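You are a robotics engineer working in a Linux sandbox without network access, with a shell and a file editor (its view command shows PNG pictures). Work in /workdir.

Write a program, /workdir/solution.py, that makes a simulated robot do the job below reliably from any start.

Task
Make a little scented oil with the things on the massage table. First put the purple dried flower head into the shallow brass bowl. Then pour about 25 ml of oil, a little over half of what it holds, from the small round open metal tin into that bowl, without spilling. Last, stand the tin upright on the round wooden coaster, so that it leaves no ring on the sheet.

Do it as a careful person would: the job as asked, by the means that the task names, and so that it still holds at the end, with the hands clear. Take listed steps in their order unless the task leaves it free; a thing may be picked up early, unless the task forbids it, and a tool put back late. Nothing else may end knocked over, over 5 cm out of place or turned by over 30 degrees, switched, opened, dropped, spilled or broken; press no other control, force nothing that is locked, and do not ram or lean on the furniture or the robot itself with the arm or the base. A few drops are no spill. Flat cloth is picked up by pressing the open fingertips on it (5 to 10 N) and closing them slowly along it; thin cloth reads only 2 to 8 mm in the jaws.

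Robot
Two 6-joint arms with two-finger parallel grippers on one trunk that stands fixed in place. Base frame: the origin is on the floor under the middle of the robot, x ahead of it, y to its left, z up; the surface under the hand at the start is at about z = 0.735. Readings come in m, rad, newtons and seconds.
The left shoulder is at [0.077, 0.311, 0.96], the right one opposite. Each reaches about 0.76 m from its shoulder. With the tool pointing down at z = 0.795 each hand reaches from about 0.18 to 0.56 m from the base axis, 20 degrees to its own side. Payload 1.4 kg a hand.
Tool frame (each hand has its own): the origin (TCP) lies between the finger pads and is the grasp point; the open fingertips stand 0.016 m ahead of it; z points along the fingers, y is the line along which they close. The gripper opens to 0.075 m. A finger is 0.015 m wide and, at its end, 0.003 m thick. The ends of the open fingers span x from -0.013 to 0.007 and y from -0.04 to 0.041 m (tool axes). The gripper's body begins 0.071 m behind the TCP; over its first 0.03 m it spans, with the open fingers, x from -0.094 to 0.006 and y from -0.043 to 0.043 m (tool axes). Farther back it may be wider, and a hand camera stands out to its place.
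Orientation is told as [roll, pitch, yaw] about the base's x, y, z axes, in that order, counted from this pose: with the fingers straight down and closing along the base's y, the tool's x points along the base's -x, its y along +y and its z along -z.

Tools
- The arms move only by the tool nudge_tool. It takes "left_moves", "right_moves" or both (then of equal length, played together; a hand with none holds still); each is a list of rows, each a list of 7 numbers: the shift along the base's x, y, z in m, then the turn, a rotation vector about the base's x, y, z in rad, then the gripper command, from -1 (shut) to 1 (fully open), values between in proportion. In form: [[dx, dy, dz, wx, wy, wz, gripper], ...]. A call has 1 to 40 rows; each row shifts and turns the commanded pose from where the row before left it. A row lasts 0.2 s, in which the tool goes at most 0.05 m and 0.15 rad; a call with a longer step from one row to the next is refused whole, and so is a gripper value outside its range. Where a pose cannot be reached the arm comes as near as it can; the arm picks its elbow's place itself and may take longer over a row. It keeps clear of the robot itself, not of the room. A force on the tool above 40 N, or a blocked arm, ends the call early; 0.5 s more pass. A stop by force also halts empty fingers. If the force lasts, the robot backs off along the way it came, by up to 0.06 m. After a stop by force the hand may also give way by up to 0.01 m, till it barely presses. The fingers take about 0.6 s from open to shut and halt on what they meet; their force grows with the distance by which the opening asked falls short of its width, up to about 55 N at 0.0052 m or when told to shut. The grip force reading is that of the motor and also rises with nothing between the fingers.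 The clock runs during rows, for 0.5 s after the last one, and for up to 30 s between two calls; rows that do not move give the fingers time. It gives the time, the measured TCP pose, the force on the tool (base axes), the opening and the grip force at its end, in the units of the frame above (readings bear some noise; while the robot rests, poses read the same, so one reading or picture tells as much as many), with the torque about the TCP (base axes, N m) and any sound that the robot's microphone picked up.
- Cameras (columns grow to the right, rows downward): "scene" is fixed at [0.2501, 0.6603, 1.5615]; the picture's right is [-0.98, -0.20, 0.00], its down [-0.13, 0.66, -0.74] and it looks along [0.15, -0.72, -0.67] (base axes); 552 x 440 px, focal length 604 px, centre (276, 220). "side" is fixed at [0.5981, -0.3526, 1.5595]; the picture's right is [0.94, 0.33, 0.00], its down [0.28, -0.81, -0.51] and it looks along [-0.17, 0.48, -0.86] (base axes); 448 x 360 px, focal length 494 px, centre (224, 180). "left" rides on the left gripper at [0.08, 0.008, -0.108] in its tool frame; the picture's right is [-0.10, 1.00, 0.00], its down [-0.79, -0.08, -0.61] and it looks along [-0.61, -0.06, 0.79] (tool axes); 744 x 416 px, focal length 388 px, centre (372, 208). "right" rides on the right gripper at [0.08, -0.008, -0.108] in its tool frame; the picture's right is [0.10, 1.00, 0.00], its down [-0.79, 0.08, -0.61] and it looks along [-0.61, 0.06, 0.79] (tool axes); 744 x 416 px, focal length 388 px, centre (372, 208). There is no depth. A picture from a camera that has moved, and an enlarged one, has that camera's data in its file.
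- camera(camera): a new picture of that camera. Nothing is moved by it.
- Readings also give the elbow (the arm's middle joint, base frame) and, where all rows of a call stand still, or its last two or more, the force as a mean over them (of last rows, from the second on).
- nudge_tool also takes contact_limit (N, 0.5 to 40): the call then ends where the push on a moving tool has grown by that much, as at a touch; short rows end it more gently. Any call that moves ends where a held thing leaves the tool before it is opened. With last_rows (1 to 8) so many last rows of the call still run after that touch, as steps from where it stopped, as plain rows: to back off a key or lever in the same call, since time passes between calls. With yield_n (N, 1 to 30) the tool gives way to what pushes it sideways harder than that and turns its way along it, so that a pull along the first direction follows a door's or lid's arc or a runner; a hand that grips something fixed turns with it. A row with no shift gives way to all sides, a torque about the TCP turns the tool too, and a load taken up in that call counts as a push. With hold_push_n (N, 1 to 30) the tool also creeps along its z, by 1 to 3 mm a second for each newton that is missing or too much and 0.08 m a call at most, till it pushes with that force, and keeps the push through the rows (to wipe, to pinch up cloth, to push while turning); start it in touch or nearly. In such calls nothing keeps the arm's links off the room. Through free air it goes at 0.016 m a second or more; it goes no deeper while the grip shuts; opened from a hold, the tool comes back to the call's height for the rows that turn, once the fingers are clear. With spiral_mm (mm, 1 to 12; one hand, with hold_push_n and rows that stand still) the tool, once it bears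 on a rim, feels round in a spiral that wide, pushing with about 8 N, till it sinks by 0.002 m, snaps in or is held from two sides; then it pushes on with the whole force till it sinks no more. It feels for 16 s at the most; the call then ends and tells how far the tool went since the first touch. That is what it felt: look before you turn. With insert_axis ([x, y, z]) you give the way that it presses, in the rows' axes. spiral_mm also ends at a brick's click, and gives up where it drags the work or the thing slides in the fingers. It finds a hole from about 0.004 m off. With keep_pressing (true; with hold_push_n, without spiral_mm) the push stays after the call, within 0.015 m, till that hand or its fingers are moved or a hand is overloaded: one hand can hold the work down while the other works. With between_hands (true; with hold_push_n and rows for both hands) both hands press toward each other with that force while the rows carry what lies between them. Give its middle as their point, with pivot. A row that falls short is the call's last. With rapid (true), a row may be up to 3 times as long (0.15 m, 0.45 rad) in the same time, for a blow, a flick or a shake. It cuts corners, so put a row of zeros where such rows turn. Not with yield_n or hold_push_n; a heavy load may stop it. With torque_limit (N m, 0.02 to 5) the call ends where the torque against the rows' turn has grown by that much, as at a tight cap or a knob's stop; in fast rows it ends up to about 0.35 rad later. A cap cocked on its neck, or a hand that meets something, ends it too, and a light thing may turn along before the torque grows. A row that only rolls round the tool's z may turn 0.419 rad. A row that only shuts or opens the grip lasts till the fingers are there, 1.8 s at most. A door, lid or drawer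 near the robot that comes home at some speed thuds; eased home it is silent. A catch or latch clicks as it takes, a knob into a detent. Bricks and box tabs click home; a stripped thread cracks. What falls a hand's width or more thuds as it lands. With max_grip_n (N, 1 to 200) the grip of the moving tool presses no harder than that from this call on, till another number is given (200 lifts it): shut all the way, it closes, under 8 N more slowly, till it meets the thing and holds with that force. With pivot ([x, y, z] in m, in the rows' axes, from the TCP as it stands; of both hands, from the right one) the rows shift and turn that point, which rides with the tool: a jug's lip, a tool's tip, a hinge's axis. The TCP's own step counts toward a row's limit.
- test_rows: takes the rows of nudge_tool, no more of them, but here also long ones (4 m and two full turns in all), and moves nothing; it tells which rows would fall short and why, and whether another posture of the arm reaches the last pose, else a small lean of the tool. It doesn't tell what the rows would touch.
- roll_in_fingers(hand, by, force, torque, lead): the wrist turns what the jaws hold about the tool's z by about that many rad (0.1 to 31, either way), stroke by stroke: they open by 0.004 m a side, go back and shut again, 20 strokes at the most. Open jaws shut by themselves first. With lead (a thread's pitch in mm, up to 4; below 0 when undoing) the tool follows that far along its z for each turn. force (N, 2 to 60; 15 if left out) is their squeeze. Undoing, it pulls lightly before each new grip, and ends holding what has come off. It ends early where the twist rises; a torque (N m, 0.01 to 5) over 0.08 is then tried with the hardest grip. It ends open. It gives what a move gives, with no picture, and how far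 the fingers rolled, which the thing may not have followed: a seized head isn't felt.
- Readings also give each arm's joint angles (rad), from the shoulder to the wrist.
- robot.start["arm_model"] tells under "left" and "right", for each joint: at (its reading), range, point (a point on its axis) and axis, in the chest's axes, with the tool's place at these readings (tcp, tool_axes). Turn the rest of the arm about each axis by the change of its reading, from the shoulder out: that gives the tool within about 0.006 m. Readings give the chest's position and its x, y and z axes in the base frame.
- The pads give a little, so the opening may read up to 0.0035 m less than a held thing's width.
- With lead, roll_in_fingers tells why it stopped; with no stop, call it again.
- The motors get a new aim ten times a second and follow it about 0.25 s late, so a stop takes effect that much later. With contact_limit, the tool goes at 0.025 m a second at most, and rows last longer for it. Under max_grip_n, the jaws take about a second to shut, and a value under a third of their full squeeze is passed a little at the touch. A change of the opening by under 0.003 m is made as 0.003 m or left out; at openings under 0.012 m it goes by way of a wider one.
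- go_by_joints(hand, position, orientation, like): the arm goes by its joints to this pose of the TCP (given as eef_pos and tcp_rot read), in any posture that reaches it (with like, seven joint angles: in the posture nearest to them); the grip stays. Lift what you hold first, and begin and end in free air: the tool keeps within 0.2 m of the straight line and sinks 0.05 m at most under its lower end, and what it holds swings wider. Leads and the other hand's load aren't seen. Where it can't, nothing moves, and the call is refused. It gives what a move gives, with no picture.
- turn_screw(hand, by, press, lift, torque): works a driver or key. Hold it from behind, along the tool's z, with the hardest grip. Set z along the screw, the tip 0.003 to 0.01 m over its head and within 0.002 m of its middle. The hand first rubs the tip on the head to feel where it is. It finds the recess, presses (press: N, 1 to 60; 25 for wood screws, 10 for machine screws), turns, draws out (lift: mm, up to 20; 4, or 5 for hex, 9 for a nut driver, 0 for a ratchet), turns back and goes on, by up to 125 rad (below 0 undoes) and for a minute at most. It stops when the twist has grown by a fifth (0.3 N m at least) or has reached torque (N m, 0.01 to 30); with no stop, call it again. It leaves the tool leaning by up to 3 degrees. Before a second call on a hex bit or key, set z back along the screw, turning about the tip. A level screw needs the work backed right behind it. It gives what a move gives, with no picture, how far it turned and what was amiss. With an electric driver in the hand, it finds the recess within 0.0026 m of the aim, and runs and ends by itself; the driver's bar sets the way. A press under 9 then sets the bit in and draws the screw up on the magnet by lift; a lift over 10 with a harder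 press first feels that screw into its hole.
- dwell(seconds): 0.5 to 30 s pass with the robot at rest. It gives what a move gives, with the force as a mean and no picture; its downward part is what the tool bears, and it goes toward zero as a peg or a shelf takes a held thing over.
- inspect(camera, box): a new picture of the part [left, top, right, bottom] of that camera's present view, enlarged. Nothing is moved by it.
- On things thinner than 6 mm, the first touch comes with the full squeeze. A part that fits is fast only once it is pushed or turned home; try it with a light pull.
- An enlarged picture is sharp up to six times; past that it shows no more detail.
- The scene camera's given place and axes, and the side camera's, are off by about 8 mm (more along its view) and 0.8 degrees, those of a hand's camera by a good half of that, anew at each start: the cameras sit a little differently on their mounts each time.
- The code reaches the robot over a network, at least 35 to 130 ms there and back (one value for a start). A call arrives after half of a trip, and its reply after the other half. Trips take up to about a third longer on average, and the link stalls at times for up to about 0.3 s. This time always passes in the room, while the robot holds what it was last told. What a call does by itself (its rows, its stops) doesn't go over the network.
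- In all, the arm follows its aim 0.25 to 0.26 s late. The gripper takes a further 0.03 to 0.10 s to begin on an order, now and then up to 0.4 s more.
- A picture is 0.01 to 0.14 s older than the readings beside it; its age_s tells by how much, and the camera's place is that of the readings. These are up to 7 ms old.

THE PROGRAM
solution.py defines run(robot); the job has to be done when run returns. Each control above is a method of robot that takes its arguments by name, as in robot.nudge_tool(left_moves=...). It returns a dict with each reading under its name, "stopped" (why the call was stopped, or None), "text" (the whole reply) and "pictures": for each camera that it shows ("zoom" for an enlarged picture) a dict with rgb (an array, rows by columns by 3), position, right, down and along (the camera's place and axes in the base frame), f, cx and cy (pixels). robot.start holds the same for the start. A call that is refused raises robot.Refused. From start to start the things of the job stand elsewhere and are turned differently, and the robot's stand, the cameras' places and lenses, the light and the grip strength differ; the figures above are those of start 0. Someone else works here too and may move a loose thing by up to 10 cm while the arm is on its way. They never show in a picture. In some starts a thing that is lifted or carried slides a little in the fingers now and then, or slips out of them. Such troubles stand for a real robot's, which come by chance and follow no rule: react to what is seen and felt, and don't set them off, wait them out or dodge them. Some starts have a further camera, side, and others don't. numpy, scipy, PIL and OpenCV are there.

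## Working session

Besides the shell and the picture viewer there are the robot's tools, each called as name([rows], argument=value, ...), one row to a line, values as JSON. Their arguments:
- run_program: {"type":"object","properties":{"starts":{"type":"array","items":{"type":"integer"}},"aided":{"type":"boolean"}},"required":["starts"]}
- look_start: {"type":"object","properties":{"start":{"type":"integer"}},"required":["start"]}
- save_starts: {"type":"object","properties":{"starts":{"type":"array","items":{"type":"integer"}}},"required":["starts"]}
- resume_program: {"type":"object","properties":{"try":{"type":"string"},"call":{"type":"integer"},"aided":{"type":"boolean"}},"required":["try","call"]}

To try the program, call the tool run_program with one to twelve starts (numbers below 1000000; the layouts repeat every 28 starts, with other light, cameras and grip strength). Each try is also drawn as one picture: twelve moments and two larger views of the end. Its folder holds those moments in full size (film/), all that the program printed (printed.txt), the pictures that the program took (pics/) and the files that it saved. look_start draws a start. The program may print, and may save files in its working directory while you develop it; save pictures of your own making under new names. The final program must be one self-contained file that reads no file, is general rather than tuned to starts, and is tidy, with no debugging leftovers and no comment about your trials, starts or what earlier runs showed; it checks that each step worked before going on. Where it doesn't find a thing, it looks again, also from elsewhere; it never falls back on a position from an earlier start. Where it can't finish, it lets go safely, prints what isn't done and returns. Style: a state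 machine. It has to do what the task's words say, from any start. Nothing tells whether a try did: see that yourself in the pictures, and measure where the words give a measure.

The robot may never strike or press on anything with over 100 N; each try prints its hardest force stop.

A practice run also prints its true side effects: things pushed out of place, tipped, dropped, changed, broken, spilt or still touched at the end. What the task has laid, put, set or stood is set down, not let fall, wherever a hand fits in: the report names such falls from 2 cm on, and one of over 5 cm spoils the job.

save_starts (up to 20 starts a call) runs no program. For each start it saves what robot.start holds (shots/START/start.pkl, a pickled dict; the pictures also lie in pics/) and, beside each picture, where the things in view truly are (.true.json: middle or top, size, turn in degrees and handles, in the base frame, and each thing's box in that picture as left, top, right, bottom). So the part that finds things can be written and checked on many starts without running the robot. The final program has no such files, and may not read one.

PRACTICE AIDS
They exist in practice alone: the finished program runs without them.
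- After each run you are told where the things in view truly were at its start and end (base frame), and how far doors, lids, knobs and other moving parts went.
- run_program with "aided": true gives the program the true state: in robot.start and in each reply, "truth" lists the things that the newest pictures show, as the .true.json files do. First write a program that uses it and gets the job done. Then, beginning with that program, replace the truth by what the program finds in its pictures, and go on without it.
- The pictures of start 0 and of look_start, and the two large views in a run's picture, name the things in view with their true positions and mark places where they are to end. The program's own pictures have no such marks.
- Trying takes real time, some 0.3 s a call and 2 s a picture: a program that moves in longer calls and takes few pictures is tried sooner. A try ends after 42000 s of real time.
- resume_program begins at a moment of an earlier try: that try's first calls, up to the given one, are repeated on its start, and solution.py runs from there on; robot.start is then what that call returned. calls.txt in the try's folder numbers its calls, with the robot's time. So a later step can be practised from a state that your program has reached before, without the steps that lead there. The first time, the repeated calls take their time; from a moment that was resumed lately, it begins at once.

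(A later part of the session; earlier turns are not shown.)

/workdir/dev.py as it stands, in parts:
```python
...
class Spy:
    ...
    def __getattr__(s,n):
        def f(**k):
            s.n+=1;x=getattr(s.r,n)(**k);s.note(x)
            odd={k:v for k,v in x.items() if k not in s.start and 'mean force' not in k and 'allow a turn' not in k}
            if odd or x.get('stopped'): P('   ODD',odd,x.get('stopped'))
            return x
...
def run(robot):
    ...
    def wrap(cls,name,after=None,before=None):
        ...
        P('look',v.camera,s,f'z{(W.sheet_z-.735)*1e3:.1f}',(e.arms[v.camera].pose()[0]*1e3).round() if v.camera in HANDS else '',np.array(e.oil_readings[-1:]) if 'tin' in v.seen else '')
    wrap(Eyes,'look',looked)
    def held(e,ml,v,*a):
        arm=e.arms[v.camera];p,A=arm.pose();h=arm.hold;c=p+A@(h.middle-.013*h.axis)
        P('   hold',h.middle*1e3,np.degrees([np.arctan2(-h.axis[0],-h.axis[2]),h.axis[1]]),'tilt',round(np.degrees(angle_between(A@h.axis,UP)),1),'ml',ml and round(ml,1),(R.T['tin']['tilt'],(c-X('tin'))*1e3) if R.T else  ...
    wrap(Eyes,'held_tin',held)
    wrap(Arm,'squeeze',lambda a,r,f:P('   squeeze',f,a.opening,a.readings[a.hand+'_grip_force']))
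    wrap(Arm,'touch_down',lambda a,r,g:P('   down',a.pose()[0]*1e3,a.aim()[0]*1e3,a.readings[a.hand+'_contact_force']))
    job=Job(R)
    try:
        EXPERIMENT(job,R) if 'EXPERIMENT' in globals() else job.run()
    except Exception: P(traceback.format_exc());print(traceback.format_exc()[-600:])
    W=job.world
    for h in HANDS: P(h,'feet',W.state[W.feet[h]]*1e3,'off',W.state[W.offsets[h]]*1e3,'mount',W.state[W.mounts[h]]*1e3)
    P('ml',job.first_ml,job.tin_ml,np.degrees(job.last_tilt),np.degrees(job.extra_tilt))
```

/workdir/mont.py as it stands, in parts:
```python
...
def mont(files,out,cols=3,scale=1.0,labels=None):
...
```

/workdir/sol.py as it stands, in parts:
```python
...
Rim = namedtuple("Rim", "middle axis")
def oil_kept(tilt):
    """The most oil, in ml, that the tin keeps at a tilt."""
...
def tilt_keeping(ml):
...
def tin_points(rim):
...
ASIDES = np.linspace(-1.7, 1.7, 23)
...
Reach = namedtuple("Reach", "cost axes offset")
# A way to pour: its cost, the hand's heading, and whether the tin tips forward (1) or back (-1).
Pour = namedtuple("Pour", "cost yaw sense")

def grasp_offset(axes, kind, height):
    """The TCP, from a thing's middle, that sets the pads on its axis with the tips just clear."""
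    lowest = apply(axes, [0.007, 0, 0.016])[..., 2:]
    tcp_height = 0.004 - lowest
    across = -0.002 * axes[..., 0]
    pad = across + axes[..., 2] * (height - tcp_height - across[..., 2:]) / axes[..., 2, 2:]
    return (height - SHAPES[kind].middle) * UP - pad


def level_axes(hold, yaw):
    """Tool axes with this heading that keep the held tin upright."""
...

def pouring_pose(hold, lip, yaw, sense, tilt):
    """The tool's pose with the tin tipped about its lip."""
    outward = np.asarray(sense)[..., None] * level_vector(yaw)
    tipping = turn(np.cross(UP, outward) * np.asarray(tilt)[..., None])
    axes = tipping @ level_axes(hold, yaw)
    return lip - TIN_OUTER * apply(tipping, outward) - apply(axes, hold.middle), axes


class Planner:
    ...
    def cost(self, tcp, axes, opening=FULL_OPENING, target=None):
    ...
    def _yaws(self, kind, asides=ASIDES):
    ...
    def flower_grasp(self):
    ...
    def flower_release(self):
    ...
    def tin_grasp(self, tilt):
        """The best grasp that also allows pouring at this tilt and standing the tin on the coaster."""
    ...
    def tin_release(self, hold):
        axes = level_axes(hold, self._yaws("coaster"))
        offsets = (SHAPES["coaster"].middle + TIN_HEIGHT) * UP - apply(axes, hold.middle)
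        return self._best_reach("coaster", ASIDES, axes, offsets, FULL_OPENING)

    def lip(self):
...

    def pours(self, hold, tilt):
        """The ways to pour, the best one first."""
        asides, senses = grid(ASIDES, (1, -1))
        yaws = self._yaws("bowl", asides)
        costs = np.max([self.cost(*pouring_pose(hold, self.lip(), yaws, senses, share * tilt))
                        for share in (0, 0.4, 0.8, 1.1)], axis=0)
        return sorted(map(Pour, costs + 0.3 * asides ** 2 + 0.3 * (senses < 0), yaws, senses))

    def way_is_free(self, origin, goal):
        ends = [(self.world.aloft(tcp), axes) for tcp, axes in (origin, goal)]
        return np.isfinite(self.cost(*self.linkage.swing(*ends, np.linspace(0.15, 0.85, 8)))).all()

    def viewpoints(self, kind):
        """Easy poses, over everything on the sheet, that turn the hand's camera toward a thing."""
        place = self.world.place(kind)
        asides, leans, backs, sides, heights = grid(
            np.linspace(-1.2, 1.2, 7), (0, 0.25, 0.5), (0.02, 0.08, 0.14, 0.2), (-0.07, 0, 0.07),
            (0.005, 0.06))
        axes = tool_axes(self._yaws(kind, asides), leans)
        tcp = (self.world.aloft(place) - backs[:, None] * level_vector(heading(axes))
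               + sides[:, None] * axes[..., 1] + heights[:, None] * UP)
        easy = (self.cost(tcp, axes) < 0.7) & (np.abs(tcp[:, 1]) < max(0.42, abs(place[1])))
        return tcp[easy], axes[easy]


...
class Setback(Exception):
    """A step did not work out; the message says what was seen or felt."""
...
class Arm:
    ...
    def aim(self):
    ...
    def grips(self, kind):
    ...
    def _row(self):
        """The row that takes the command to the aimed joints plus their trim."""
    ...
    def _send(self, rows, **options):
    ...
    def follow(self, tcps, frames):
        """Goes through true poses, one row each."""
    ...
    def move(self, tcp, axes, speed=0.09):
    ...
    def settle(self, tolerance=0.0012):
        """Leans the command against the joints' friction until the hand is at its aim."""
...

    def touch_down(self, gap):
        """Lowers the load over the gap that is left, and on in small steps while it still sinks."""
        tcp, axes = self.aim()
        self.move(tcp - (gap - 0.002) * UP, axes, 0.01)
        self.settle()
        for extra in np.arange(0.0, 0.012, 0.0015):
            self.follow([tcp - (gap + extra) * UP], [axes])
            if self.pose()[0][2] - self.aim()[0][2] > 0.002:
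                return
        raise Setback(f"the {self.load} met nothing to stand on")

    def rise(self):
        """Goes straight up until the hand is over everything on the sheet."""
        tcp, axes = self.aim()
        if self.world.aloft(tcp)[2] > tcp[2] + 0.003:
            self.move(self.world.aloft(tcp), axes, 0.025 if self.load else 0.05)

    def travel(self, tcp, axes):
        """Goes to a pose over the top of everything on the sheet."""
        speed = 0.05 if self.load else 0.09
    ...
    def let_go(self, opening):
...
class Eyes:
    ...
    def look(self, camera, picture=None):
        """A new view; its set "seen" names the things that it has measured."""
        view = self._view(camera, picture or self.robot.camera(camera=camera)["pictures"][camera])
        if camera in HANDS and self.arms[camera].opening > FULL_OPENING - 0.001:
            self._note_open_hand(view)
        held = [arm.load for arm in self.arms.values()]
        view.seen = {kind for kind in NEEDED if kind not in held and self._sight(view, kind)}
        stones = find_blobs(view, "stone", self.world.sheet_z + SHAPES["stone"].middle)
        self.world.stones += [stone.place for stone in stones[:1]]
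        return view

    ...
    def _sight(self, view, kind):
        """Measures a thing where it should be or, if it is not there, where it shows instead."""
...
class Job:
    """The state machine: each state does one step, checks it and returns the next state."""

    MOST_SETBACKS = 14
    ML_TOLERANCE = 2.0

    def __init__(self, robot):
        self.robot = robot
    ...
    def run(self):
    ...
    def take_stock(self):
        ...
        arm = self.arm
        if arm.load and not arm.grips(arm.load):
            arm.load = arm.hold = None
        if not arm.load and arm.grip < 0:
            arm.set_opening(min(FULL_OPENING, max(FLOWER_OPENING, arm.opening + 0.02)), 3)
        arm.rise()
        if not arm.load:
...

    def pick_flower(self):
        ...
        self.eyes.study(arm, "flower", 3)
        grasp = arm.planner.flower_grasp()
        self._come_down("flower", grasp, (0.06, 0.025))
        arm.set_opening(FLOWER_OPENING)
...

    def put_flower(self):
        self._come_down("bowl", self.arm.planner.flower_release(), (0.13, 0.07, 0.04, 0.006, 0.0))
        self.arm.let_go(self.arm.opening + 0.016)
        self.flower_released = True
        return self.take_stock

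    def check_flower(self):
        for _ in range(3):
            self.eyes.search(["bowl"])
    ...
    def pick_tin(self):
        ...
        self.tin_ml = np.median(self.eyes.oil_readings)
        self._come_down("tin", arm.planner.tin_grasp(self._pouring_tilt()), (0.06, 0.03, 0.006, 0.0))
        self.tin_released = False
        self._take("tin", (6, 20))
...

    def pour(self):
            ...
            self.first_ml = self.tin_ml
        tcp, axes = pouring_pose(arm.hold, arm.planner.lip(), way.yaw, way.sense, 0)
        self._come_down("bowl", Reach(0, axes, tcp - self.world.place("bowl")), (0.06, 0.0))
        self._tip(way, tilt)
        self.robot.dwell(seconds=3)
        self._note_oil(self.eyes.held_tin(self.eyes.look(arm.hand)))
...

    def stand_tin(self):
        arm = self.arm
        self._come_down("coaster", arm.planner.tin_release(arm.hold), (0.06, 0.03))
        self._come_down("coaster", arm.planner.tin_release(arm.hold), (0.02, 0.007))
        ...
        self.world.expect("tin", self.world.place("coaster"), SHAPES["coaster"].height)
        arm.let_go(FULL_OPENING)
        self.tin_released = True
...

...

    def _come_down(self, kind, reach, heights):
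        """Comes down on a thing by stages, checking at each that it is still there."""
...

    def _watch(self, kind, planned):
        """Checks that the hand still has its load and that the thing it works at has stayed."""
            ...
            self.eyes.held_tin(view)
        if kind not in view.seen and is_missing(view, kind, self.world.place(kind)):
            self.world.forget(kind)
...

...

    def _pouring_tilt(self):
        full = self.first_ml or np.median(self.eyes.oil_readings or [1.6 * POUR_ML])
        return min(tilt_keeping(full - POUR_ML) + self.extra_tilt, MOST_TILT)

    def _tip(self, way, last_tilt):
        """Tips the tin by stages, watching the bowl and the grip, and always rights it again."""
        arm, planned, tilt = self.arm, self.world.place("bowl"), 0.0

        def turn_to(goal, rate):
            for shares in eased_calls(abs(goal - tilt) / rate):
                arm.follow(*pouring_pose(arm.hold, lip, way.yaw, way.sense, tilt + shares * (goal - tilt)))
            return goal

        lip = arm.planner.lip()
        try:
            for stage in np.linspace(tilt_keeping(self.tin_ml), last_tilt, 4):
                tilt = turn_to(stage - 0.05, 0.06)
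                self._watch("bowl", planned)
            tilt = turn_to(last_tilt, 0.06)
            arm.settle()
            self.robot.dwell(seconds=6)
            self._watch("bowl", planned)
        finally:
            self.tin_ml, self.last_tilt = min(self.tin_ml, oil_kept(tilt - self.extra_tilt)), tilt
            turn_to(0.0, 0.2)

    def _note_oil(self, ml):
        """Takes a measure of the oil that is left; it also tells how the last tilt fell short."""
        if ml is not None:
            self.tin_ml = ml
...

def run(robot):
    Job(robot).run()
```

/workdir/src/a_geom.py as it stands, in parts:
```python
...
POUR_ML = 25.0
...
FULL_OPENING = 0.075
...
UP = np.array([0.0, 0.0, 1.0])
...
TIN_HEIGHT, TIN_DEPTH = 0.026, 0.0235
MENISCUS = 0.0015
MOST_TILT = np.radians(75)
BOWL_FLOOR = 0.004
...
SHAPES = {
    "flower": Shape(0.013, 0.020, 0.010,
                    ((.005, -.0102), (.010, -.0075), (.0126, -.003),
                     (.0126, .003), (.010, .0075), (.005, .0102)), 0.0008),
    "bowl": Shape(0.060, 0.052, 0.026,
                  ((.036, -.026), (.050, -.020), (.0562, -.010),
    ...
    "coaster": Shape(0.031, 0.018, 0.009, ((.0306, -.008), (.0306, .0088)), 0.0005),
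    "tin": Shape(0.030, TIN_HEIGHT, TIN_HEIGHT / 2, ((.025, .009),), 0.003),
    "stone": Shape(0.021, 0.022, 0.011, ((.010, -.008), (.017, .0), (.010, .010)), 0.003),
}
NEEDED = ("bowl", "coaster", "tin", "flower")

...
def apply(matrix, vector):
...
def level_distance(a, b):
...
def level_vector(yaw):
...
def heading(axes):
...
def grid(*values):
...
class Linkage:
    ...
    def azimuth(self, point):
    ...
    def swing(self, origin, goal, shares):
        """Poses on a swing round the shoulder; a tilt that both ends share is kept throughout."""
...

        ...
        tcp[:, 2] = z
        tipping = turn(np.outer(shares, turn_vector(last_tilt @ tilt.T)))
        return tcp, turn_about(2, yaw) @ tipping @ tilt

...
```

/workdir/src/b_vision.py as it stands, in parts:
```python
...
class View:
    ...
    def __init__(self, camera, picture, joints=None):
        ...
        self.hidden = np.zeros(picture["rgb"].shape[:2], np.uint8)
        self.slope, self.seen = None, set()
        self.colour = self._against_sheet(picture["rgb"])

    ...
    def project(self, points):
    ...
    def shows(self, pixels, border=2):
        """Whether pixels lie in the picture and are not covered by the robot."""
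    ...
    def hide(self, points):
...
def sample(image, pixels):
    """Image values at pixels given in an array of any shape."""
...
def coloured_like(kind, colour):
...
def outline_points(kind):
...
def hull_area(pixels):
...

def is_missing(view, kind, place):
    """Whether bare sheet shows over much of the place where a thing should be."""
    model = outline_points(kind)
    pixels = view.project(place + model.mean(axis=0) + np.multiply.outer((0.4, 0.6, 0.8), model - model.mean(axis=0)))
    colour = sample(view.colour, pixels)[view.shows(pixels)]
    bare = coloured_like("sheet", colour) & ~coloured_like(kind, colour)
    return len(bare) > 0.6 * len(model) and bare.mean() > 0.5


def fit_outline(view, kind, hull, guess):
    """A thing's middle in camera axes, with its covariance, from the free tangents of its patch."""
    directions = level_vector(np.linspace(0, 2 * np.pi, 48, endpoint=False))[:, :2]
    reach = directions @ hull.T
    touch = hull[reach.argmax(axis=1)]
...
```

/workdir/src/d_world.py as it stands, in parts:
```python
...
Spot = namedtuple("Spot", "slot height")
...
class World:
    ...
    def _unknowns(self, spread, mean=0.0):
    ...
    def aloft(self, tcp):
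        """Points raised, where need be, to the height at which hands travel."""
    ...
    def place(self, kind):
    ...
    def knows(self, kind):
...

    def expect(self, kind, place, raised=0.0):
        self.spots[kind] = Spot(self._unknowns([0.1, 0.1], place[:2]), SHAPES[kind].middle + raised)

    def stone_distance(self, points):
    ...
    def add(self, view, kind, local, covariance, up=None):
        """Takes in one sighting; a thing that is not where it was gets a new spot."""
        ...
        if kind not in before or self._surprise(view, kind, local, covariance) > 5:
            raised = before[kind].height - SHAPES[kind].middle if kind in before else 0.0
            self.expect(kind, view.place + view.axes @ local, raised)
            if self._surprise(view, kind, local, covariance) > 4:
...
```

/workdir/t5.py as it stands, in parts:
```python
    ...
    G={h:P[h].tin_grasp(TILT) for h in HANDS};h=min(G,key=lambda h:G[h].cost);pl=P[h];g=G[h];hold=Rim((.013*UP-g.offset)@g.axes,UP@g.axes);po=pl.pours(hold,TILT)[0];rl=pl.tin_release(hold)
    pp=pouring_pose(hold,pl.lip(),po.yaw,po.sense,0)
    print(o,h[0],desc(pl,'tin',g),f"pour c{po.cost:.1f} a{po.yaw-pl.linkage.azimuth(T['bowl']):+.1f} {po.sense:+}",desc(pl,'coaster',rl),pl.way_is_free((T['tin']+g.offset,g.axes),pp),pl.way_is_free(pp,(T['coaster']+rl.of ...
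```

```bash
cd /workdir && cut -c1-210 runs/007_start4/dev.txt; grep -v "^ *File\|^    " runs/007_start7/dev.txt | cut -c1-210; tail -14 runs/007_start7/calls.txt
```

```text
  1     0    ODD {'3.33 times; it has an f, cx and cy of its own': ''} None
  1     0 look left B[ 0.8 -2.2] C[7.3 2.1] T[ 6.2 -1.6] F[-8.4 -2.3] z-0.5 [308. 124. 999.] [30.8]
  2     0    ODD {'3.96 times; it has an f, cx and cy of its own': ''} None
  2     0 look right B[-5.   0.5] C[-3.9  2.5] T[-3.9  1.2] F[-8.   1.4] z-0.5 [ 298. -140.  996.] [30.1]
  3     0    ODD {'8.46 times; it has an f, cx and cy of its own': ''} None
  3     0 look scene B[-3.6  1.5] C[-5.9  0.8] T[-6.   2.7] F[-1.6  2.8] z-0.4  [30.6]
  4     0    ODD {'7.66 times; it has an f, cx and cy of its own': ''} None
  4     0 look side B[-0.5  0.9] C[-1.8  0.4] T[-2.   1.9] F[0.1 1.8] z-0.8  [30.1]
  4     0 == take_stock
  5     2 == pick_tin
  8    15    ODD {'taken': ''} None
  9    15    ODD {'3.65 times; it has an f, cx and cy of its own': ''} None
  9    15 look right B[-3.9  0.7] C[-5.2 -0.5] T[-5.7  1.4] F[-2.9  2. ] z-0.7 [ 391. -345.  898.] [30.8]
 12    25    ODD {'taken': ''} None
 13    25    ODD {'2.52 times; it has an f, cx and cy of its own': ''} None
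 13    25 look right B[-5.4 -0.5] C[-6.2 -1.6] T[-6.8 -0.1] f[-5.1  0.6] z-0.7 [ 322. -111.  838.] [31.]
 15    34    ODD {'taken': ''} None
 16    34    ODD {'3.47 times; it has an f, cx and cy of its own': ''} None
 16    34 look right B[-5.4 -1.2] C[-6.  -1.9] T[-6.5 -0.8] F[-5.5 -0.2] z-0.4 [ 229. -293.  894.] [31.]
 18    40    ODD {'taken': ''} None
 19    40    ODD {'2.11 times; it has an f, cx and cy of its own': ''} None
 19    40 look right B[-5.5 -1.7] C[-5.6 -2.4] T[-6.1 -1.5] f[-5.7 -0.7] z-0.3 [ 356. -267.  839.] [30.8]
 21    46    ODD {'taken': ''} None
 22    46    ODD {'2.87 times; it has an f, cx and cy of its own': ''} None
 22    46 look right B[-5.3 -1.6] C[-5.5 -2.4] T[-5.9 -1.4] F[-5.6 -0.9] z0.1 [ 348. -273.  839.] [30.8]
 25    55    ODD {'taken': ''} None
 26    55    ODD {'1.94 times; it has an f, cx and cy of its own': ''} None
 26    55 look right B[-5.2 -1.8] C[-5.6 -2.5] T[-6.  -1.6] f[-5.6 -1.2] z-0.1 [ 348. -193.  818.] [30.8]
 28    58    ODD {'taken': ''} None
 29    58    ODD {'1.77 times; it has an f, cx and cy of its own': ''} None
 29    58 look right b[-5.2 -1.8] C[-5.8 -2.5] T[-6.  -1.6] f[-5.6 -1.3] z-0.0 [ 347. -194.  787.] [30.8]
 31    61    ODD {'taken': ''} None
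 32    61    ODD {'1.61 times; it has an f, cx and cy of its own': ''} None
 32    61 look right b[-5.3 -1.8] C[-5.9 -2.5] T[-6.1 -1.6] f[-5.6 -1.4] z-0.2 [ 347. -194.  763.] [30.8]
 38    66    ODD {'taken': ''} None
 39    66    ODD {'1.55 times; it has an f, cx and cy of its own': ''} None
 39    66 look right b[-5.4 -1.9] C[-6.  -2.5] T[-6.2 -1.7] f[-5.7 -1.5] z-0.1 [ 347. -194.  755.] [30.8]
 41    70    squeeze 6 0.0595 6.4
 42    71    squeeze 20 0.0592 15.4
 44    76    ODD {'taken': ''} None
 44    76 look right B[-5.4 -1.9] C[-6.2 -2.6] f[-5.8 -1.6] z-0.2 [ 344. -194.  834.] 
 45    76    ODD {'1.55 times; it has an f, cx and cy of its own': ''} None
 45    76    hold [-3.7 -0.4 -4.5] [13.3  0.1] tilt 0.2 ml 31.5 (1, array([-5.6, -2.2,  0.9])) 0.0587 16.2
 45    76 Pour(cost=np.float64(0.8804650708797639), yaw=np.float64(0.7243589470715753), sense=np.int64(-1))
 48    84    ODD {'taken': ''} None
 48    84 look right B[-5.7 -2.4] c[-6.3 -3. ] F[-6.4 -2.1] z-0.2 [400.  -2. 821.] 
 49    84    ODD {'1.55 times; it has an f, cx and cy of its own': ''} None
 49    84    hold [-4.2  1.6 -4.6] [13.2 -0.1] tilt 0.2 ml 31.3 (0, array([-4.9, -1.6, -0.9])) 0.0587 16.0
 54    99    ODD {'taken': ''} None
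 54    99 look right b[-5.7 -2.1] c[-6.5 -2.9] F[-6.1 -2. ] z-0.3 [397.  -3. 833.] 
 55    99    ODD {'1.55 times; it has an f, cx and cy of its own': ''} None
 55    99    hold [-3.5  0.4 -4.4] [13.5 -0.1] tilt 29.8 ml None (29, array([-4.1, -2. , -0.5])) 0.0587 15.9
 57   107 AFTER 30
 58   107    ODD {'taken': ''} None
 58   107 look right B[-5.8 -2.2] c[-6.5 -2.9] F[-6.2 -2.1] z-0.3 [398.  -2. 820.] 
 59   107    ODD {'1.55 times; it has an f, cx and cy of its own': ''} None
 59   107    hold [-3.6  0.2 -4.5] [13.4  0. ] tilt 0.1 ml 20.8 (0, array([-5.5, -1.9, -0.1])) 0.0587 15.7
 64   123    ODD {'taken': ''} None
 64   123 look right B[-5.7 -2. ] c[-6.6 -2.8] F[-6.1 -2. ] z-0.3 [396.  -3. 837.] 
 65   123    ODD {'1.55 times; it has an f, cx and cy of its own': ''} None
 65   123    hold [-4.5  0.3 -4.7] [13.2 -0. ] tilt 38.2 ml None (38, array([-4.2, -1.7, -0.7])) 0.0587 15.5
 67   132 AFTER 38
 68   132    ODD {'taken': ''} None
 68   132 look right B[-5.8 -2.1] c[-6.7 -2.9] F[-6.1 -2.1] z-0.3 [396.  -0. 819.] 
 69   132    ODD {'1.55 times; it has an f, cx and cy of its own': ''} None
 69   132    hold [-3.8 -0.5 -4.4] [13.4 -0. ] tilt 0.3 ml 12.7 (1, array([-5.1, -2. , -0.5])) 0.0587 16.0
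 77   152    ODD {'taken': ''} None
 77   152 look right b[-5.9 -2.1] c[-6.9 -2.8] F[-6.2 -2.1] z-0.4 [394.  -4. 841.] 
 78   152    ODD {'1.55 times; it has an f, cx and cy of its own': ''} None
 78   152    hold [-3.7  0.4 -4.9] [13.6 -0. ] tilt 46.1 ml None (46, array([-5.3, -2.7, -1.2])) 0.0587 16.3
 80   161 AFTER 46
 81   161    ODD {'taken': ''} None
 81   161 look right b[-5.9 -2.1] c[-6.9 -2.8] F[-6.2 -2.1] z-0.4 [398.   1. 820.] 
 82   161    ODD {'1.55 times; it has an f, cx and cy of its own': ''} None
 82   161    hold [-2.7 -0.6 -4.1] [13.6 -0. ] tilt 0.3 ml 9.1 (0, array([-5.6, -2.7, -1. ])) 0.0587 16.2
 93   191    ODD {'taken': ''} None
 93   191 look right B[-5.8 -2. ] c[-6.9 -2.8] f[-6.2 -2. ] z-0.5 [ 393. -144.  845.] 
 94   191    ODD {'1.55 times; it has an f, cx and cy of its own': ''} None
 94   191    hold [-1.  -0.2 -0.3] [11.4 -0.1] tilt 54.5 ml None (54, array([-5.6, -2.6, -0.6])) 0.0567 16.0
 96   200 AFTER 52
 97   200    ODD {'taken': ''} None
 97   200 look right B[-5.8 -2. ] C[-6.9 -2.8] F[-6.1 -2.2] z-0.5 [ 400. -141.  824.] 
 98   200    ODD {'1.57 times; it has an f, cx and cy of its own': ''} None
 98   200    hold [-0.6  1.1  0.1] [11.3  0. ] tilt 0.2 ml 0.9 (1, array([-6.6, -1.6, -0.7])) 0.0567 15.8
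106   222    ODD {'taken': ''} None
106   222 look right B[-5.7 -1.9] c[-6.9 -2.7] f[-6.1 -2.1] z-0.6 [ 389. -150.  850.] 
107   222    ODD {'1.58 times; it has an f, cx and cy of its own': ''} None
107   222    hold [-0.9 -0.3 -0.5] [11.5 -0.2] tilt 58.0 ml None (58, array([-5.8, -3.6, -0.2])) 0.0567 15.7
109   233 AFTER 58
110   233    ODD {'taken': ''} None
110   233 look right B[-5.7 -1.9] C[-7.  -2.8] F[-6.1 -2.1] z-0.6 [ 398. -141.  824.] 
111   233    ODD {'1.56 times; it has an f, cx and cy of its own': ''} None
111   233    hold [-0.7  0.9 -0.2] [11.4  0.1] tilt 0.5 ml -1.8 (1, array([-6.7, -2.8, -0.8])) 0.0567 15.9
117   254    ODD {'taken': ''} None
117   254 look right b[-5.7 -1.9] c[-7.  -2.8] f[-6.1 -2.1] z-0.6 [ 387. -151.  850.] 
118   254    ODD {'1.58 times; it has an f, cx and cy of its own': ''} None
118   254    hold [-1.2 -0.1 -0.5] [11.5 -0.2] tilt 63.8 ml None (64, array([-6.3, -3.5,  0.7])) 0.0567 15.9
120   265 AFTER 64
121   265    ODD {'taken': ''} None
121   265 look right B[-5.6 -1.9] C[-7.  -2.8] F[-6.  -2.2] z-0.6 [ 400. -142.  823.] 
122   265    ODD {'1.57 times; it has an f, cx and cy of its own': ''} None
122   265    hold [-0.9  0.6 -0.9] [11.2  0.1] tilt 0.5 ml None (1, array([-6.2, -2. , -0.8])) 0.0567 15.9
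122   265 == withdraw
135   284    down [ 347.4 -194.1  758.2] [ 347.  -194.   755.2] [-0.6, -0.7, 15.1]
138   296 left feet [-0.1  0.8  0.6 -3.1 -0.8 -0. ] off [-0.1 -1.5 -0.8 10.4  9.5 36.6] mount [ 1.   0.2 -3.1  0.1 -0.5  0.1]
138   296 right feet [  3.5   0.3  -0.2  -9.2 -12.8  -2. ] off [-12.2   3.4  11.4  28.6 -24.6 -16.3] mount [-2.6 -3.   0.9  3.2 -2.1 -0.7]
138   296 ml None 30.801889685383173 0.0 0.0
  0     0 look left F[ 7.6 12.7] z0.1 [308. 375. 995.] 
  0     0 look right B[-4.2 -2.4] C[7.1 2.1] F[-4.4  2.7] z-0.1 [ 297. -292.  997.] 
  1     0    ODD {'12.57 times; it has an f, cx and cy of its own': ''} None
  1     0 look scene B[-8.2  2. ] C[-7.8  1.2] T[-10.3   2.3] F[-8.  3.] z-0.3  [30.8]
  2     0    ODD {'9.23 times; it has an f, cx and cy of its own': ''} None
  2     0 look side B[-7.   3.2] C[-7.   2.3] T[-8.7  3.2] F[-6.8  4.4] z-0.4  [30.6]
  2     0 == take_stock
  3     2 == pick_tin
  6    12    ODD {'taken': ''} None
  6    12 look right B[-12.7   2. ] C[-11.8   1.7] t[-13.4   2. ] F[-12.5   4.1] z-0.5 [464. -67. 847.] 
  8    21    ODD {'taken': ''} None
  9    21    ODD {'2.93 times; it has an f, cx and cy of its own': ''} None
  9    21 look right B[-13.6   2.1] C[-12.8   1.2] T[-14.8   0.8] F[-13.1   4. ] z-0.2 [ 418. -394.  891.] [31.]
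 11    27    ODD {'taken': ''} None
 11    27 look right b[-14.    1.7] C[-13.3   1.1] t[-15.1   0.7] f[-13.6   3.6] z-0.2 [ 340. -309.  839.] 
 13    33    ODD {'taken': ''} None
 14    33    ODD {'2.19 times; it has an f, cx and cy of its own': ''} None
 14    33 look right b[-14.   2.] c[-13.4   1.2] T[-15.4   0.8] f[-13.5   3.8] z-0.0 [ 490. -419.  841.] [30.8]
 16    39    ODD {'taken': ''} None
 17    39    ODD {'2.81 times; it has an f, cx and cy of its own': ''} None
 17    39 look right b[-12.7   2. ] C[-11.5   1.1] T[-13.3   0.7] f[-12.1   4.2] z0.8 [ 471. -435.  895.] [31.5]
 20    44    ODD {'taken': ''} None
 21    44    ODD {'2.07 times; it has an f, cx and cy of its own': ''} None
 21    44 look right b[-12.6   2.2] c[-11.2   1.4] T[-13.    1.1] f[-11.9   4.5] z1.2 [ 493. -442.  824.] [31.3]
 26    49    ODD {'taken': ''} None
 27    49    ODD {'1.73 times; it has an f, cx and cy of its own': ''} None
 27    49 look right b[-12.4   2.4] c[-10.9   1.6] T[-12.7   1.3] f[-11.8   4.7] z1.5 [ 492. -439.  787.] [31.]
 30    53    ODD {'taken': ''} None
 31    53    ODD {'1.55 times; it has an f, cx and cy of its own': ''} None
 31    53 look right b[-12.5   2.3] c[-11.    1.5] T[-12.7   1.2] f[-11.9   4.6] z1.7 [ 492. -439.  764.] [31.]
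 40    60    ODD {'taken': ''} None
 41    60    ODD {'1.51 times; it has an f, cx and cy of its own': ''} None
 41    60 look right b[-12.6   2.2] c[-11.1   1.3] T[-12.8   1.1] f[-12.1   4.4] z1.7 [ 491. -438.  757.] [31.]
 43    64    squeeze 6 0.0575 7.9
 44    65    squeeze 20 0.0573 16.0
 46    70    ODD {'taken': ''} None
 46    70 look right b[-12.6   2.2] c[-11.1   1.3] f[-12.1   4.4] z1.7 [ 489. -438.  831.] 
 47    70    ODD {'1.51 times; it has an f, cx and cy of its own': ''} None
 47    70    hold [-3.5  0.7 -5.2] [ 8.3 -0. ] tilt 0.2 ml 31.7 (1, array([-12.5,   1.1,   3.2])) 0.057 16.6
 47    70 Pour(cost=np.float64(0.880823317990552), yaw=np.float64(0.5233426837268571), sense=np.int64(-1))
 50    80    ODD {'taken': ''} None
 50    80 look right b[-13.3   1.8] C[-12.1   1.2] F[-13.2   3.7] z1.7 [ 380. -119.  822.] 
 51    80    ODD {'1.50 times; it has an f, cx and cy of its own': ''} None
 51    80    hold [-0.5  1.4  5.5] [ 2. -0.] tilt 6.6 ml 29.7 (7, array([-13.6,   1.5,   2.7])) 0.0566 17.4
 59   107    ODD {'taken': ''} None
 59   107 look right B[-13.4   2. ] C[-12.    1.1] f[-13.2   3.7] z1.5 [ 369. -262.  851.] 
 60   107    ODD {'1.58 times; it has an f, cx and cy of its own': ''} None
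 60   107    hold [-0.8 -0.9  4.9] [2.1 0. ] tilt 45.0 ml None (46, array([-13.9,   0.6,   2.6])) 0.0566 16.3
 62   116 AFTER 45
 63   116    ODD {'taken': ''} None
 63   116 look right B[-13.3   2. ] C[-12.1   1.1] f[-13.2   3.6] z1.6 [ 379. -255.  830.] 
 64   116    ODD {'1.58 times; it has an f, cx and cy of its own': ''} None
 64   116    hold [-0.7  0.6  5.4] [2.1 0. ] tilt 0.4 ml 10.0 (1, array([-13.6,   1.1,   2.7])) 0.0566 16.7
 64   116 == withdraw
 77   139    down [ 496.9 -440.2  763.7] [ 491.8 -438.3  757.1] [-2.4, 1.5, 16.5]
 78   140    ODD {'stops so far': '1, the hardest at 62 N', 'stopped in row 1 (right hand)': 'the force on the tool passed its limit at 62 N (the readings are from after the stop); the commanded pose is now the
 78   140 SETBACK withdraw the right arm stopped: stopped in row 1 (right hand): the force on the tool passed its limit at 62 N (the readings are from after the stop); the commanded pose is now the measured one
 78   140 Traceback (most recent call last):
<run_path>.Setback: the right arm stopped: stopped in row 1 (right hand): the force on the tool passed its limit at 62 N (the readings are from after the stop); the commanded pose is now the measured one

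 78   140 left feet [-0.3 -0.2 -0.1 -0.1  1.2 -0.2] off [-1.2  0.8  3.1 19.  -0.3 24.7] mount [-0.3 -0.4 -0.3  0.4 -0.4  0.3]
 78   140 right feet [  3.7   0.2  -3.9  -0.1 -12.1  -2.2] off [-13.9  -2.3  -2.6  76.9 -40.7  10.1] mount [ 0.1  3.   3.9 -6.4  6.8  1.8]
 78   140 ml None 30.801889685383173 0.0 0.0
65 118.2 s nudge_tool
66 125.6 s nudge_tool
67 129.9 s nudge_tool
68 131.9 s nudge_tool
69 132.6 s nudge_tool
70 133.4 s nudge_tool
71 134.1 s nudge_tool
72 134.9 s nudge_tool
73 135.6 s nudge_tool
74 136.4 s nudge_tool
75 137.1 s nudge_tool
76 137.9 s nudge_tool
77 138.6 s nudge_tool
78 139.7 s nudge_tool
```

```bash
cd /workdir && python3 - <<'E'
import glob
from mont import mont
from PIL import Image
Z=sorted(glob.glob('runs/007_start4/pics/*zoom.png'));Y=sorted(glob.glob('runs/007_start7/pics/*zoom.png'))
F=[Z[i] for i in (-9,-7,-6,-5,-3,-1)]+[Y[i] for i in (-5,-4,-3)]
mont([Image.open(f).crop((130,0,620,416)) for f in F],'m1.png',3,1,F)
import sol,numpy as np
for D in (.022,.023,.0235,.024):
    sol.TIN_DEPTH=D;print(D,[round(sol.oil_kept(np.radians(t)),1) for t in (29.5,38,45.5,46,54,58,64)],round(np.pi*sol.TIN_INNER**2*(D-.0099)*1e6,1))
E
```

```text
0.022 [np.float64(17.2), np.float64(11.3), np.float64(7.8), np.float64(7.7), np.float64(5.1), np.float64(4.1), np.float64(2.9)] 27.4
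0.023 [np.float64(19.0), np.float64(12.5), np.float64(8.7), np.float64(8.5), np.float64(5.7), np.float64(4.6), np.float64(3.2)] 29.7
0.0235 [np.float64(19.9), np.float64(13.2), np.float64(9.2), np.float64(9.0), np.float64(6.0), np.float64(4.8), np.float64(3.4)] 30.8
0.024 [np.float64(20.8), np.float64(13.8), np.float64(9.7), np.float64(9.4), np.float64(6.3), np.float64(5.1), np.float64(3.6)] 31.9
```

View /workdir/m1.png

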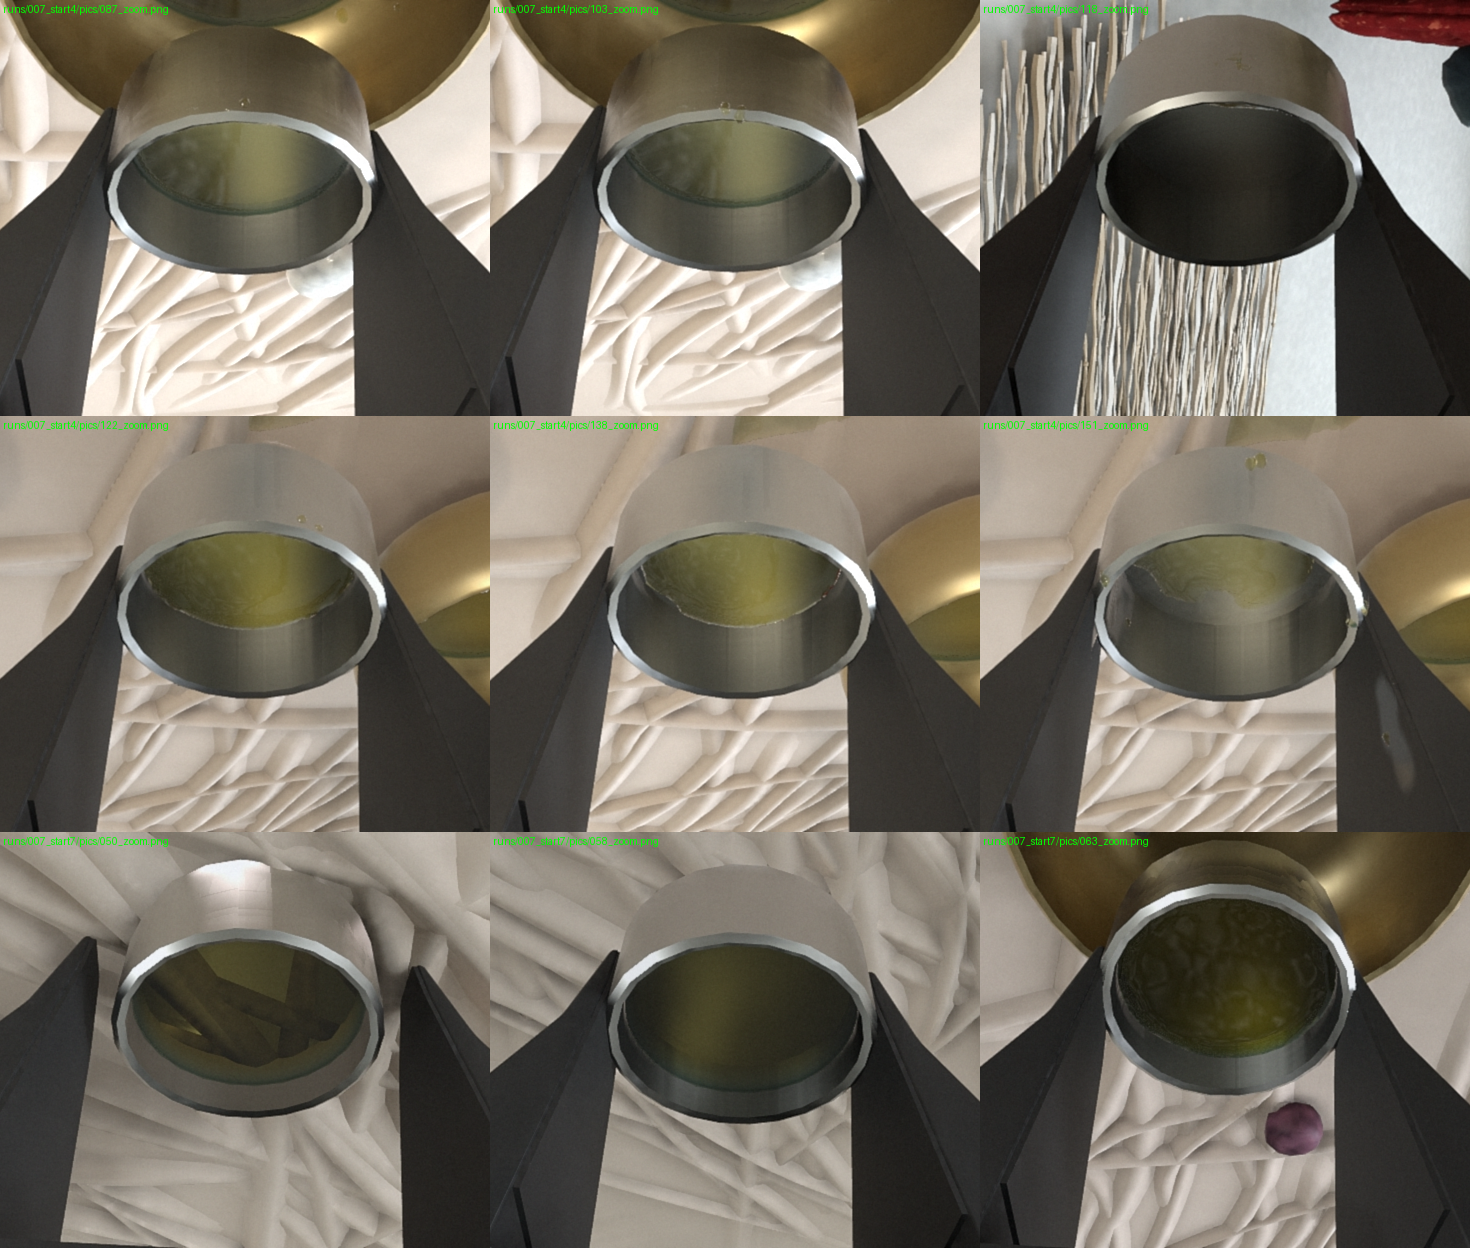

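```bash
cd /workdir && python3 - <<'E'
def ed(f,*pairs):
    s=open(f).read()
    for p in pairs:
        if len(p)==2:
            assert s.count(p[0])==1,(f,p[0],s.count(p[0]));s=s.replace(*p)
        else:
            a=s.index(p[0]);b=s.index(p[1],a) if p[1] else len(s);s=s[:a]+p[2]+s[b:]
    open(f,'w').write(s)
import inspect
open('ed.py','w').write('''def ed(f,*pairs):
    s=open(f).read()
    for p in pairs:
        if len(p)==2:
            assert s.count(p[0])==1,(f,p[0],s.count(p[0]));s=s.replace(*p)
        else:
            a=s.index(p[0]);b=s.index(p[1],a) if p[1] else len(s);s=s[:a]+p[2]+s[b:]
    open(f,'w').write(s)
''')
ed('src/e_plan.py',
('# A way to pour:','def grasp_offset','''# A way to pour: its cost, the hand's heading, and the heading toward which the tin tips.
Pour = namedtuple("Pour", "cost yaw toward")


'''),
('def pouring_pose','    tipping =','''def standing_pose(hold, foot, yaw):
    """The tool's pose with the tin upright on the point foot."""
    axes = level_axes(hold, yaw)
    return foot + TIN_HEIGHT * UP - apply(axes, hold.middle), axes


def pouring_pose(hold, lip, yaw, toward, tilt):
    """The tool's pose with the tin tipped about its lip."""
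    outward = level_vector(toward)
'''),
("np.cross(UP, outward) * np.asarray(tilt)[..., None]","tilt * np.cross(UP, outward)"),
('''        axes = level_axes(hold, self._yaws("coaster"))
        offsets = (SHAPES["coaster"].middle + TIN_HEIGHT) * UP - apply(axes, hold.middle)
''','''        offsets, axes = standing_pose(hold, SHAPES["coaster"].middle * UP, self._yaws("coaster"))
'''),
('    def pours(','    def viewpoints','''    def pours(self, hold, tilt):
        """The ways to pour between the fingers, the best one first."""
        asides, backward, skews = grid(ASIDES, (0, 1), (-0.6, -0.3, 0, 0.3, 0.6))
        yaws = self._yaws("bowl", asides)
        towards = yaws + np.pi * backward + skews
        costs = np.max([self.cost(*pouring_pose(hold, self.lip(), yaws, towards, share * tilt))
                        for share in (0, 0.55, 1.05)], axis=0)
        costs += 0.3 * asides ** 2 + 0.3 * backward + 2 * skews ** 2
        return sorted(map(Pour, costs, yaws, towards))

    def pour_from(self, origin, hold, tilt):
        """The best way to pour that the hand can get to from this pose, or None."""
        for way in self.pours(hold, tilt):
            goal = pouring_pose(hold, self.lip(), way.yaw, way.toward, 0)
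            if np.isfinite(way.cost) and self.way_is_free(origin, goal):
                return way
        return None

    def way_is_free(self, origin, goal):
        ends = [(self.world.aloft(tcp), axes) for tcp, axes in (origin, goal)]
        return np.isfinite(self.cost(*self.linkage.swing(*ends, np.linspace(0.1, 0.9, 12)))).all()

'''))
ed('src/f_arm.py',
('    def touch_down','    def rise','''    def touch_down(self, gap):
        """Lowers the load over the gap that is left, the last part in steps, until it bears."""
        tcp, axes = self.aim()
        self.move(tcp - (gap - 0.004) * UP, axes, 0.01)
        free_lag, free_push = self._resistance()
        for depth in gap + np.arange(-0.003, 0.01, 0.001):
            self.follow([tcp - depth * UP], [axes])
            lag, push = self._resistance()
            if lag > free_lag + 0.0012 and push > free_push + 4:
                break
        else:
            raise Setback(f"the {self.load} met nothing to stand on")
        self.aimed_joints, self.trim = self.joints, np.zeros(6)
        self._send([self._row()])

    def _resistance(self):
        return self.pose()[0][2] - self.aim()[0][2], self.readings[self.hand + "_contact_force"][2]

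'''))
ed('src/d_world.py',
('''    def expect(self, kind, place, raised=0.0):
        self.spots[kind] = Spot(self._unknowns([0.1, 0.1], place[:2]), SHAPES[kind].middle + raised)
''','''    def expect(self, kind, place):
        height = SHAPES[kind].middle
        if kind == "tin" and self.knows("coaster"):
            height += SHAPES["coaster"].height * (level_distance(place, self.place("coaster")) < 0.04)
        self.spots[kind] = Spot(self._unknowns([0.1, 0.1], place[:2]), height)
'''),
('''            raised = before[kind].height - SHAPES[kind].middle if kind in before else 0.0
''',''),("view.axes @ local, raised)","view.axes @ local)"))
ed('src/a_geom.py',('NEEDED = ("bowl", "coaster", "tin", "flower")','NEEDED = ("tin", "bowl", "coaster", "flower")'),("((.025, .009),)","((.025, .011),)"),("np.radians(75)","np.radians(70)"))
ed('src/g_eyes.py',
('''        view.seen = {kind for kind in NEEDED if kind not in held and self._sight(view, kind)}
''','''        for kind in NEEDED:
            if kind not in held and self._sight(view, kind):
                view.seen.add(kind)
            elif self.world.knows(kind) and is_missing(view, kind, self.world.place(kind)):
                view.missing.add(kind)
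            if kind == "tin" and self.world.knows(kind) and kind not in view.missing:
                view.hide(tin_points(Rim(self.world.place(kind) - TIN_HEIGHT / 2 * UP, -UP)))
'''),
('''"""A new view; its set "seen" names the things that it has measured."""''','''"""A new view, which names the things that it has seen and those that it finds missing."""'''))
ed('src/b_vision.py',("self.slope, self.seen = None, set()","self.slope, self.seen, self.missing = None, set(), set()"),
('def is_missing','def fit_outline','''def is_missing(view, kind, place):
    """Whether bare sheet shows over much of the place where a thing should be."""
    outline = view.project(place + outline_points(kind))
    if hull_area(outline) < 0.15 * np.ptp(outline, axis=0).max() ** 2:
        return False
    middle = outline.mean(axis=0)
    pixels = middle + np.multiply.outer((0.4, 0.6, 0.8), outline - middle)
    colour = sample(view.colour, pixels)[view.shows(pixels)]
    bare = coloured_like("sheet", colour) & ~coloured_like(kind, colour)
    return len(bare) > 0.6 * len(outline) and bare.mean() > 0.5


'''))
ed('src/h_job.py',
("    ML_TOLERANCE = 2.0\n","    ML_TOLERANCE = 3.0\n    ML_HELD_BACK = 0.7\n"),
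('''        if arm.load and not arm.grips(arm.load):
            arm.load = arm.hold = None
''','''        if arm.load and not arm.grips(arm.load):
            self.flower_released = arm.load == "flower"
            arm.load = arm.hold = None
'''),
('''        grasp = arm.planner.flower_grasp()
''','''        grasp = self._pose_at("flower", arm.planner.flower_grasp())
'''),
('''        self._come_down("bowl", self.arm.planner.flower_release(), (0.13, 0.07, 0.04, 0.006, 0.0))
''','''        release = self._pose_at("bowl", self.arm.planner.flower_release())
        self._come_down("bowl", release, (0.075, 0.045, 0.008, 0.0))
'''),
('''                return self.take_stock
            release =''','''                return self.take_stock
            if "flower" in view.seen:
                break
            release ='''),
('''        self._come_down("tin", arm.planner.tin_grasp(self._pouring_tilt()), (0.06, 0.03, 0.006, 0.0))
''','''        grasp = self._pose_at("tin", arm.planner.tin_grasp(self._pouring_tilt()))
        self._come_down("tin", grasp, (0.06, 0.03, 0.006, 0.0))
'''),
('        tcp, axes = pouring_pose(arm.hold, arm.planner.lip()','        self.robot.dwell(seconds=3)','''
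        def pose(angle=0.0):
            return pouring_pose(arm.hold, arm.planner.lip(), way.yaw, way.toward, angle)

        self._come_down("bowl", pose, (0.06, 0.02, 0.0))
        self._tip(pose, tilt)
'''),
('        self._come_down("coaster", arm.planner.tin_release(arm.hold), (0.06','        arm.let_go(FULL_OPENING)','''        yaw = heading(self._pose_at("coaster", arm.planner.tin_release(arm.hold))()[1])

        def pose():
            return standing_pose(arm.hold, self.world.place("coaster") + SHAPES["coaster"].middle * UP, yaw)

        self._come_down("coaster", pose, (0.06, 0.025, 0.012))
        arm.touch_down(0.012)
        self.world.expect("tin", self.world.place("coaster"))
'''),
('    def _come_down','    def _watch','''    def _pose_at(self, kind, reach):
        """A function that gives the planned pose for the newest estimate of the thing's place."""
        if not np.isfinite(reach.cost):
            raise Setback(f"the {kind} is out of the {self.arm.hand} hand's reach")
        return lambda: (self.world.place(kind) + reach.offset, reach.axes)

    def _come_down(self, kind, pose, heights):
        """Comes down on a thing by stages, checking at each that it is still there."""
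        arm, planned = self.arm, self.world.place(kind)
        for height in heights:
            tcp, axes = pose()
            if height > 0.05:
                arm.travel(tcp + height * UP, axes)
            else:
                arm.move(tcp + height * UP, axes, 0.02)
                arm.settle()
            self._watch(kind, planned)

'''),
('''if kind not in view.seen and is_missing(view, kind, self.world.place(kind)):''','if kind in view.missing:'),
('    def _pouring_tilt','def run(robot)','''    def _pouring_tilt(self):
        """The tilt that lets out just short of the measure, since oil cannot be taken back."""
        full = self.first_ml or np.median(self.eyes.oil_readings or [1.6 * POUR_ML])
        return min(tilt_keeping(full - POUR_ML + self.ML_HELD_BACK) + self.extra_tilt, MOST_TILT)

    def _tip(self, pose, tilt):
        """Tips the tin by stages, watching the bowl and the grip, and always rights it again."""
        arm, planned, upright = self.arm, self.world.place("bowl"), pose()
        try:
            for stage in np.linspace(tilt_keeping(self.tin_ml) - 0.1, tilt, 5):
                arm.move(*pose(stage), 0.02)
                self.last_tilt = max(self.last_tilt, stage)
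                self._watch("bowl", planned)
                upright = pose()
            arm.move(*pose(tilt), 0.02)
            arm.settle()
            self.robot.dwell(seconds=6)
        finally:
            self.tin_ml = min(self.tin_ml, oil_kept(max(self.last_tilt - self.extra_tilt, 0)))
            arm.move(*upright, 0.06)

    def _note_oil(self, ml):
        """Takes a measure of the oil that is left, which tells if the last tilt fell short."""
        if ml is not None and ml > self.tin_ml:
            self.tin_ml = ml
            self.extra_tilt = np.clip(self.last_tilt - tilt_keeping(ml), 0, 0.2)


'''))
ed('dev.py',("and 'allow a turn' not in k}","and 'allow a turn' not in k and k!='taken' and 'times;' not in k}"),
("    job=Job(R)\n","    wrap(Arm,'_resistance',lambda a,r:P('   res',round(a.pose()[0][2]*1e3,1),round(r[0]*1e3,1),r[1]))\n    wrap(Planner,'pour_from',lambda p,r,*a:P('   way',r and np.array([r.cost,r.yaw-p.linkage.azimuth(p.lip()),r.toward-r.yaw])))\n    job=Job(R)\n"))
ed('t5.py',("po.sense,0)","po.toward,0)"),("{po.sense:+}","{po.toward-po.yaw:+.1f}"))
E
sh mk.sh; python3 t5.py 52.5 | cut -c1-3,50-; cat sol.py dev.py > solution.py
```

```text
 0  ti c4.4 a+0.0 l0.88 pour c0.5 a+0.0 +0.0 co c0.5 a-0.3 l0.88 True True 400 1.0
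 1  ti c1.5 a+0.6 l0.52 pour c0.8 a-0.6 -0.3 co c0.1 a+0.0 l0.52 True True 256 0.9
 2  ti c1.5 a+0.0 l0.52 pour c1.0 a-0.9 -0.3 co c0.1 a+0.0 l0.52 True True 308 0.6
 3  ti c2.9 a+0.0 l0.72 pour c1.4 a-0.8 -0.6 co c0.1 a+0.0 l0.72 True True 439 0.8
 4  ti c0.9 a+0.0 l0.24 pour c0.8 a+0.0 +3.1 co c0.0 a+0.0 l0.24 True True 343 0.9
 5  ti c1.1 a-0.2 l0.40 pour c0.9 a-0.2 +3.1 co c0.1 a+0.0 l0.40 True True 398 1.1
 6  ti c2.0 a+0.6 l0.60 pour c1.1 a-1.1 -0.3 co c0.1 a+0.0 l0.60 True True 411 1.1
 7  ti c0.9 a+0.0 l0.28 pour c0.8 a+0.0 +3.1 co c0.0 a+0.0 l0.28 True True 262 0.8
 8  ti c1.5 a+0.9 l0.32 pour c0.8 a+0.0 +3.1 co c0.0 a+0.0 l0.32 True True 121 0.9
 9  ti c2.4 a+0.0 l0.76 pour c0.6 a+0.0 +0.0 co c0.1 a+0.0 l0.76 True True 333 0.7
10  ti c2.5 a+1.1 l0.32 pour c0.8 a+0.0 +3.1 co c0.0 a+0.0 l0.32 True True 125 1.0
11  ti c5.5 a+0.9 l0.00 pour c0.8 a+0.0 +3.1 co c1.4 a-1.7 l0.00 True True 67 0.3
12  ti c2.1 a+0.0 l0.60 pour c1.2 a-1.2 -0.3 co c0.1 a+0.0 l0.60 True True 428 1.0
13  ti c1.7 a-0.2 l0.60 pour c0.8 a-0.6 -0.3 co c0.1 a+0.0 l0.60 True True 254 0.7
14  ti c1.2 a+0.0 l0.56 pour c0.6 a+0.0 +0.0 co c0.0 a+0.0 l0.56 True True 287 0.7
15  ti c1.1 a+0.0 l0.40 pour c0.8 a-0.6 -0.3 co c0.1 a+0.0 l0.40 True True 274 1.0
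16  ti c1.3 a+1.1 l0.20 pour c0.8 a+0.0 +3.1 co c0.0 a+0.0 l0.20 True True 119 0.8
17  ti c3.3 a+0.0 l0.80 pour c0.8 a+0.6 +0.3 co c0.4 a-0.5 l0.80 True True 276 0.7
```

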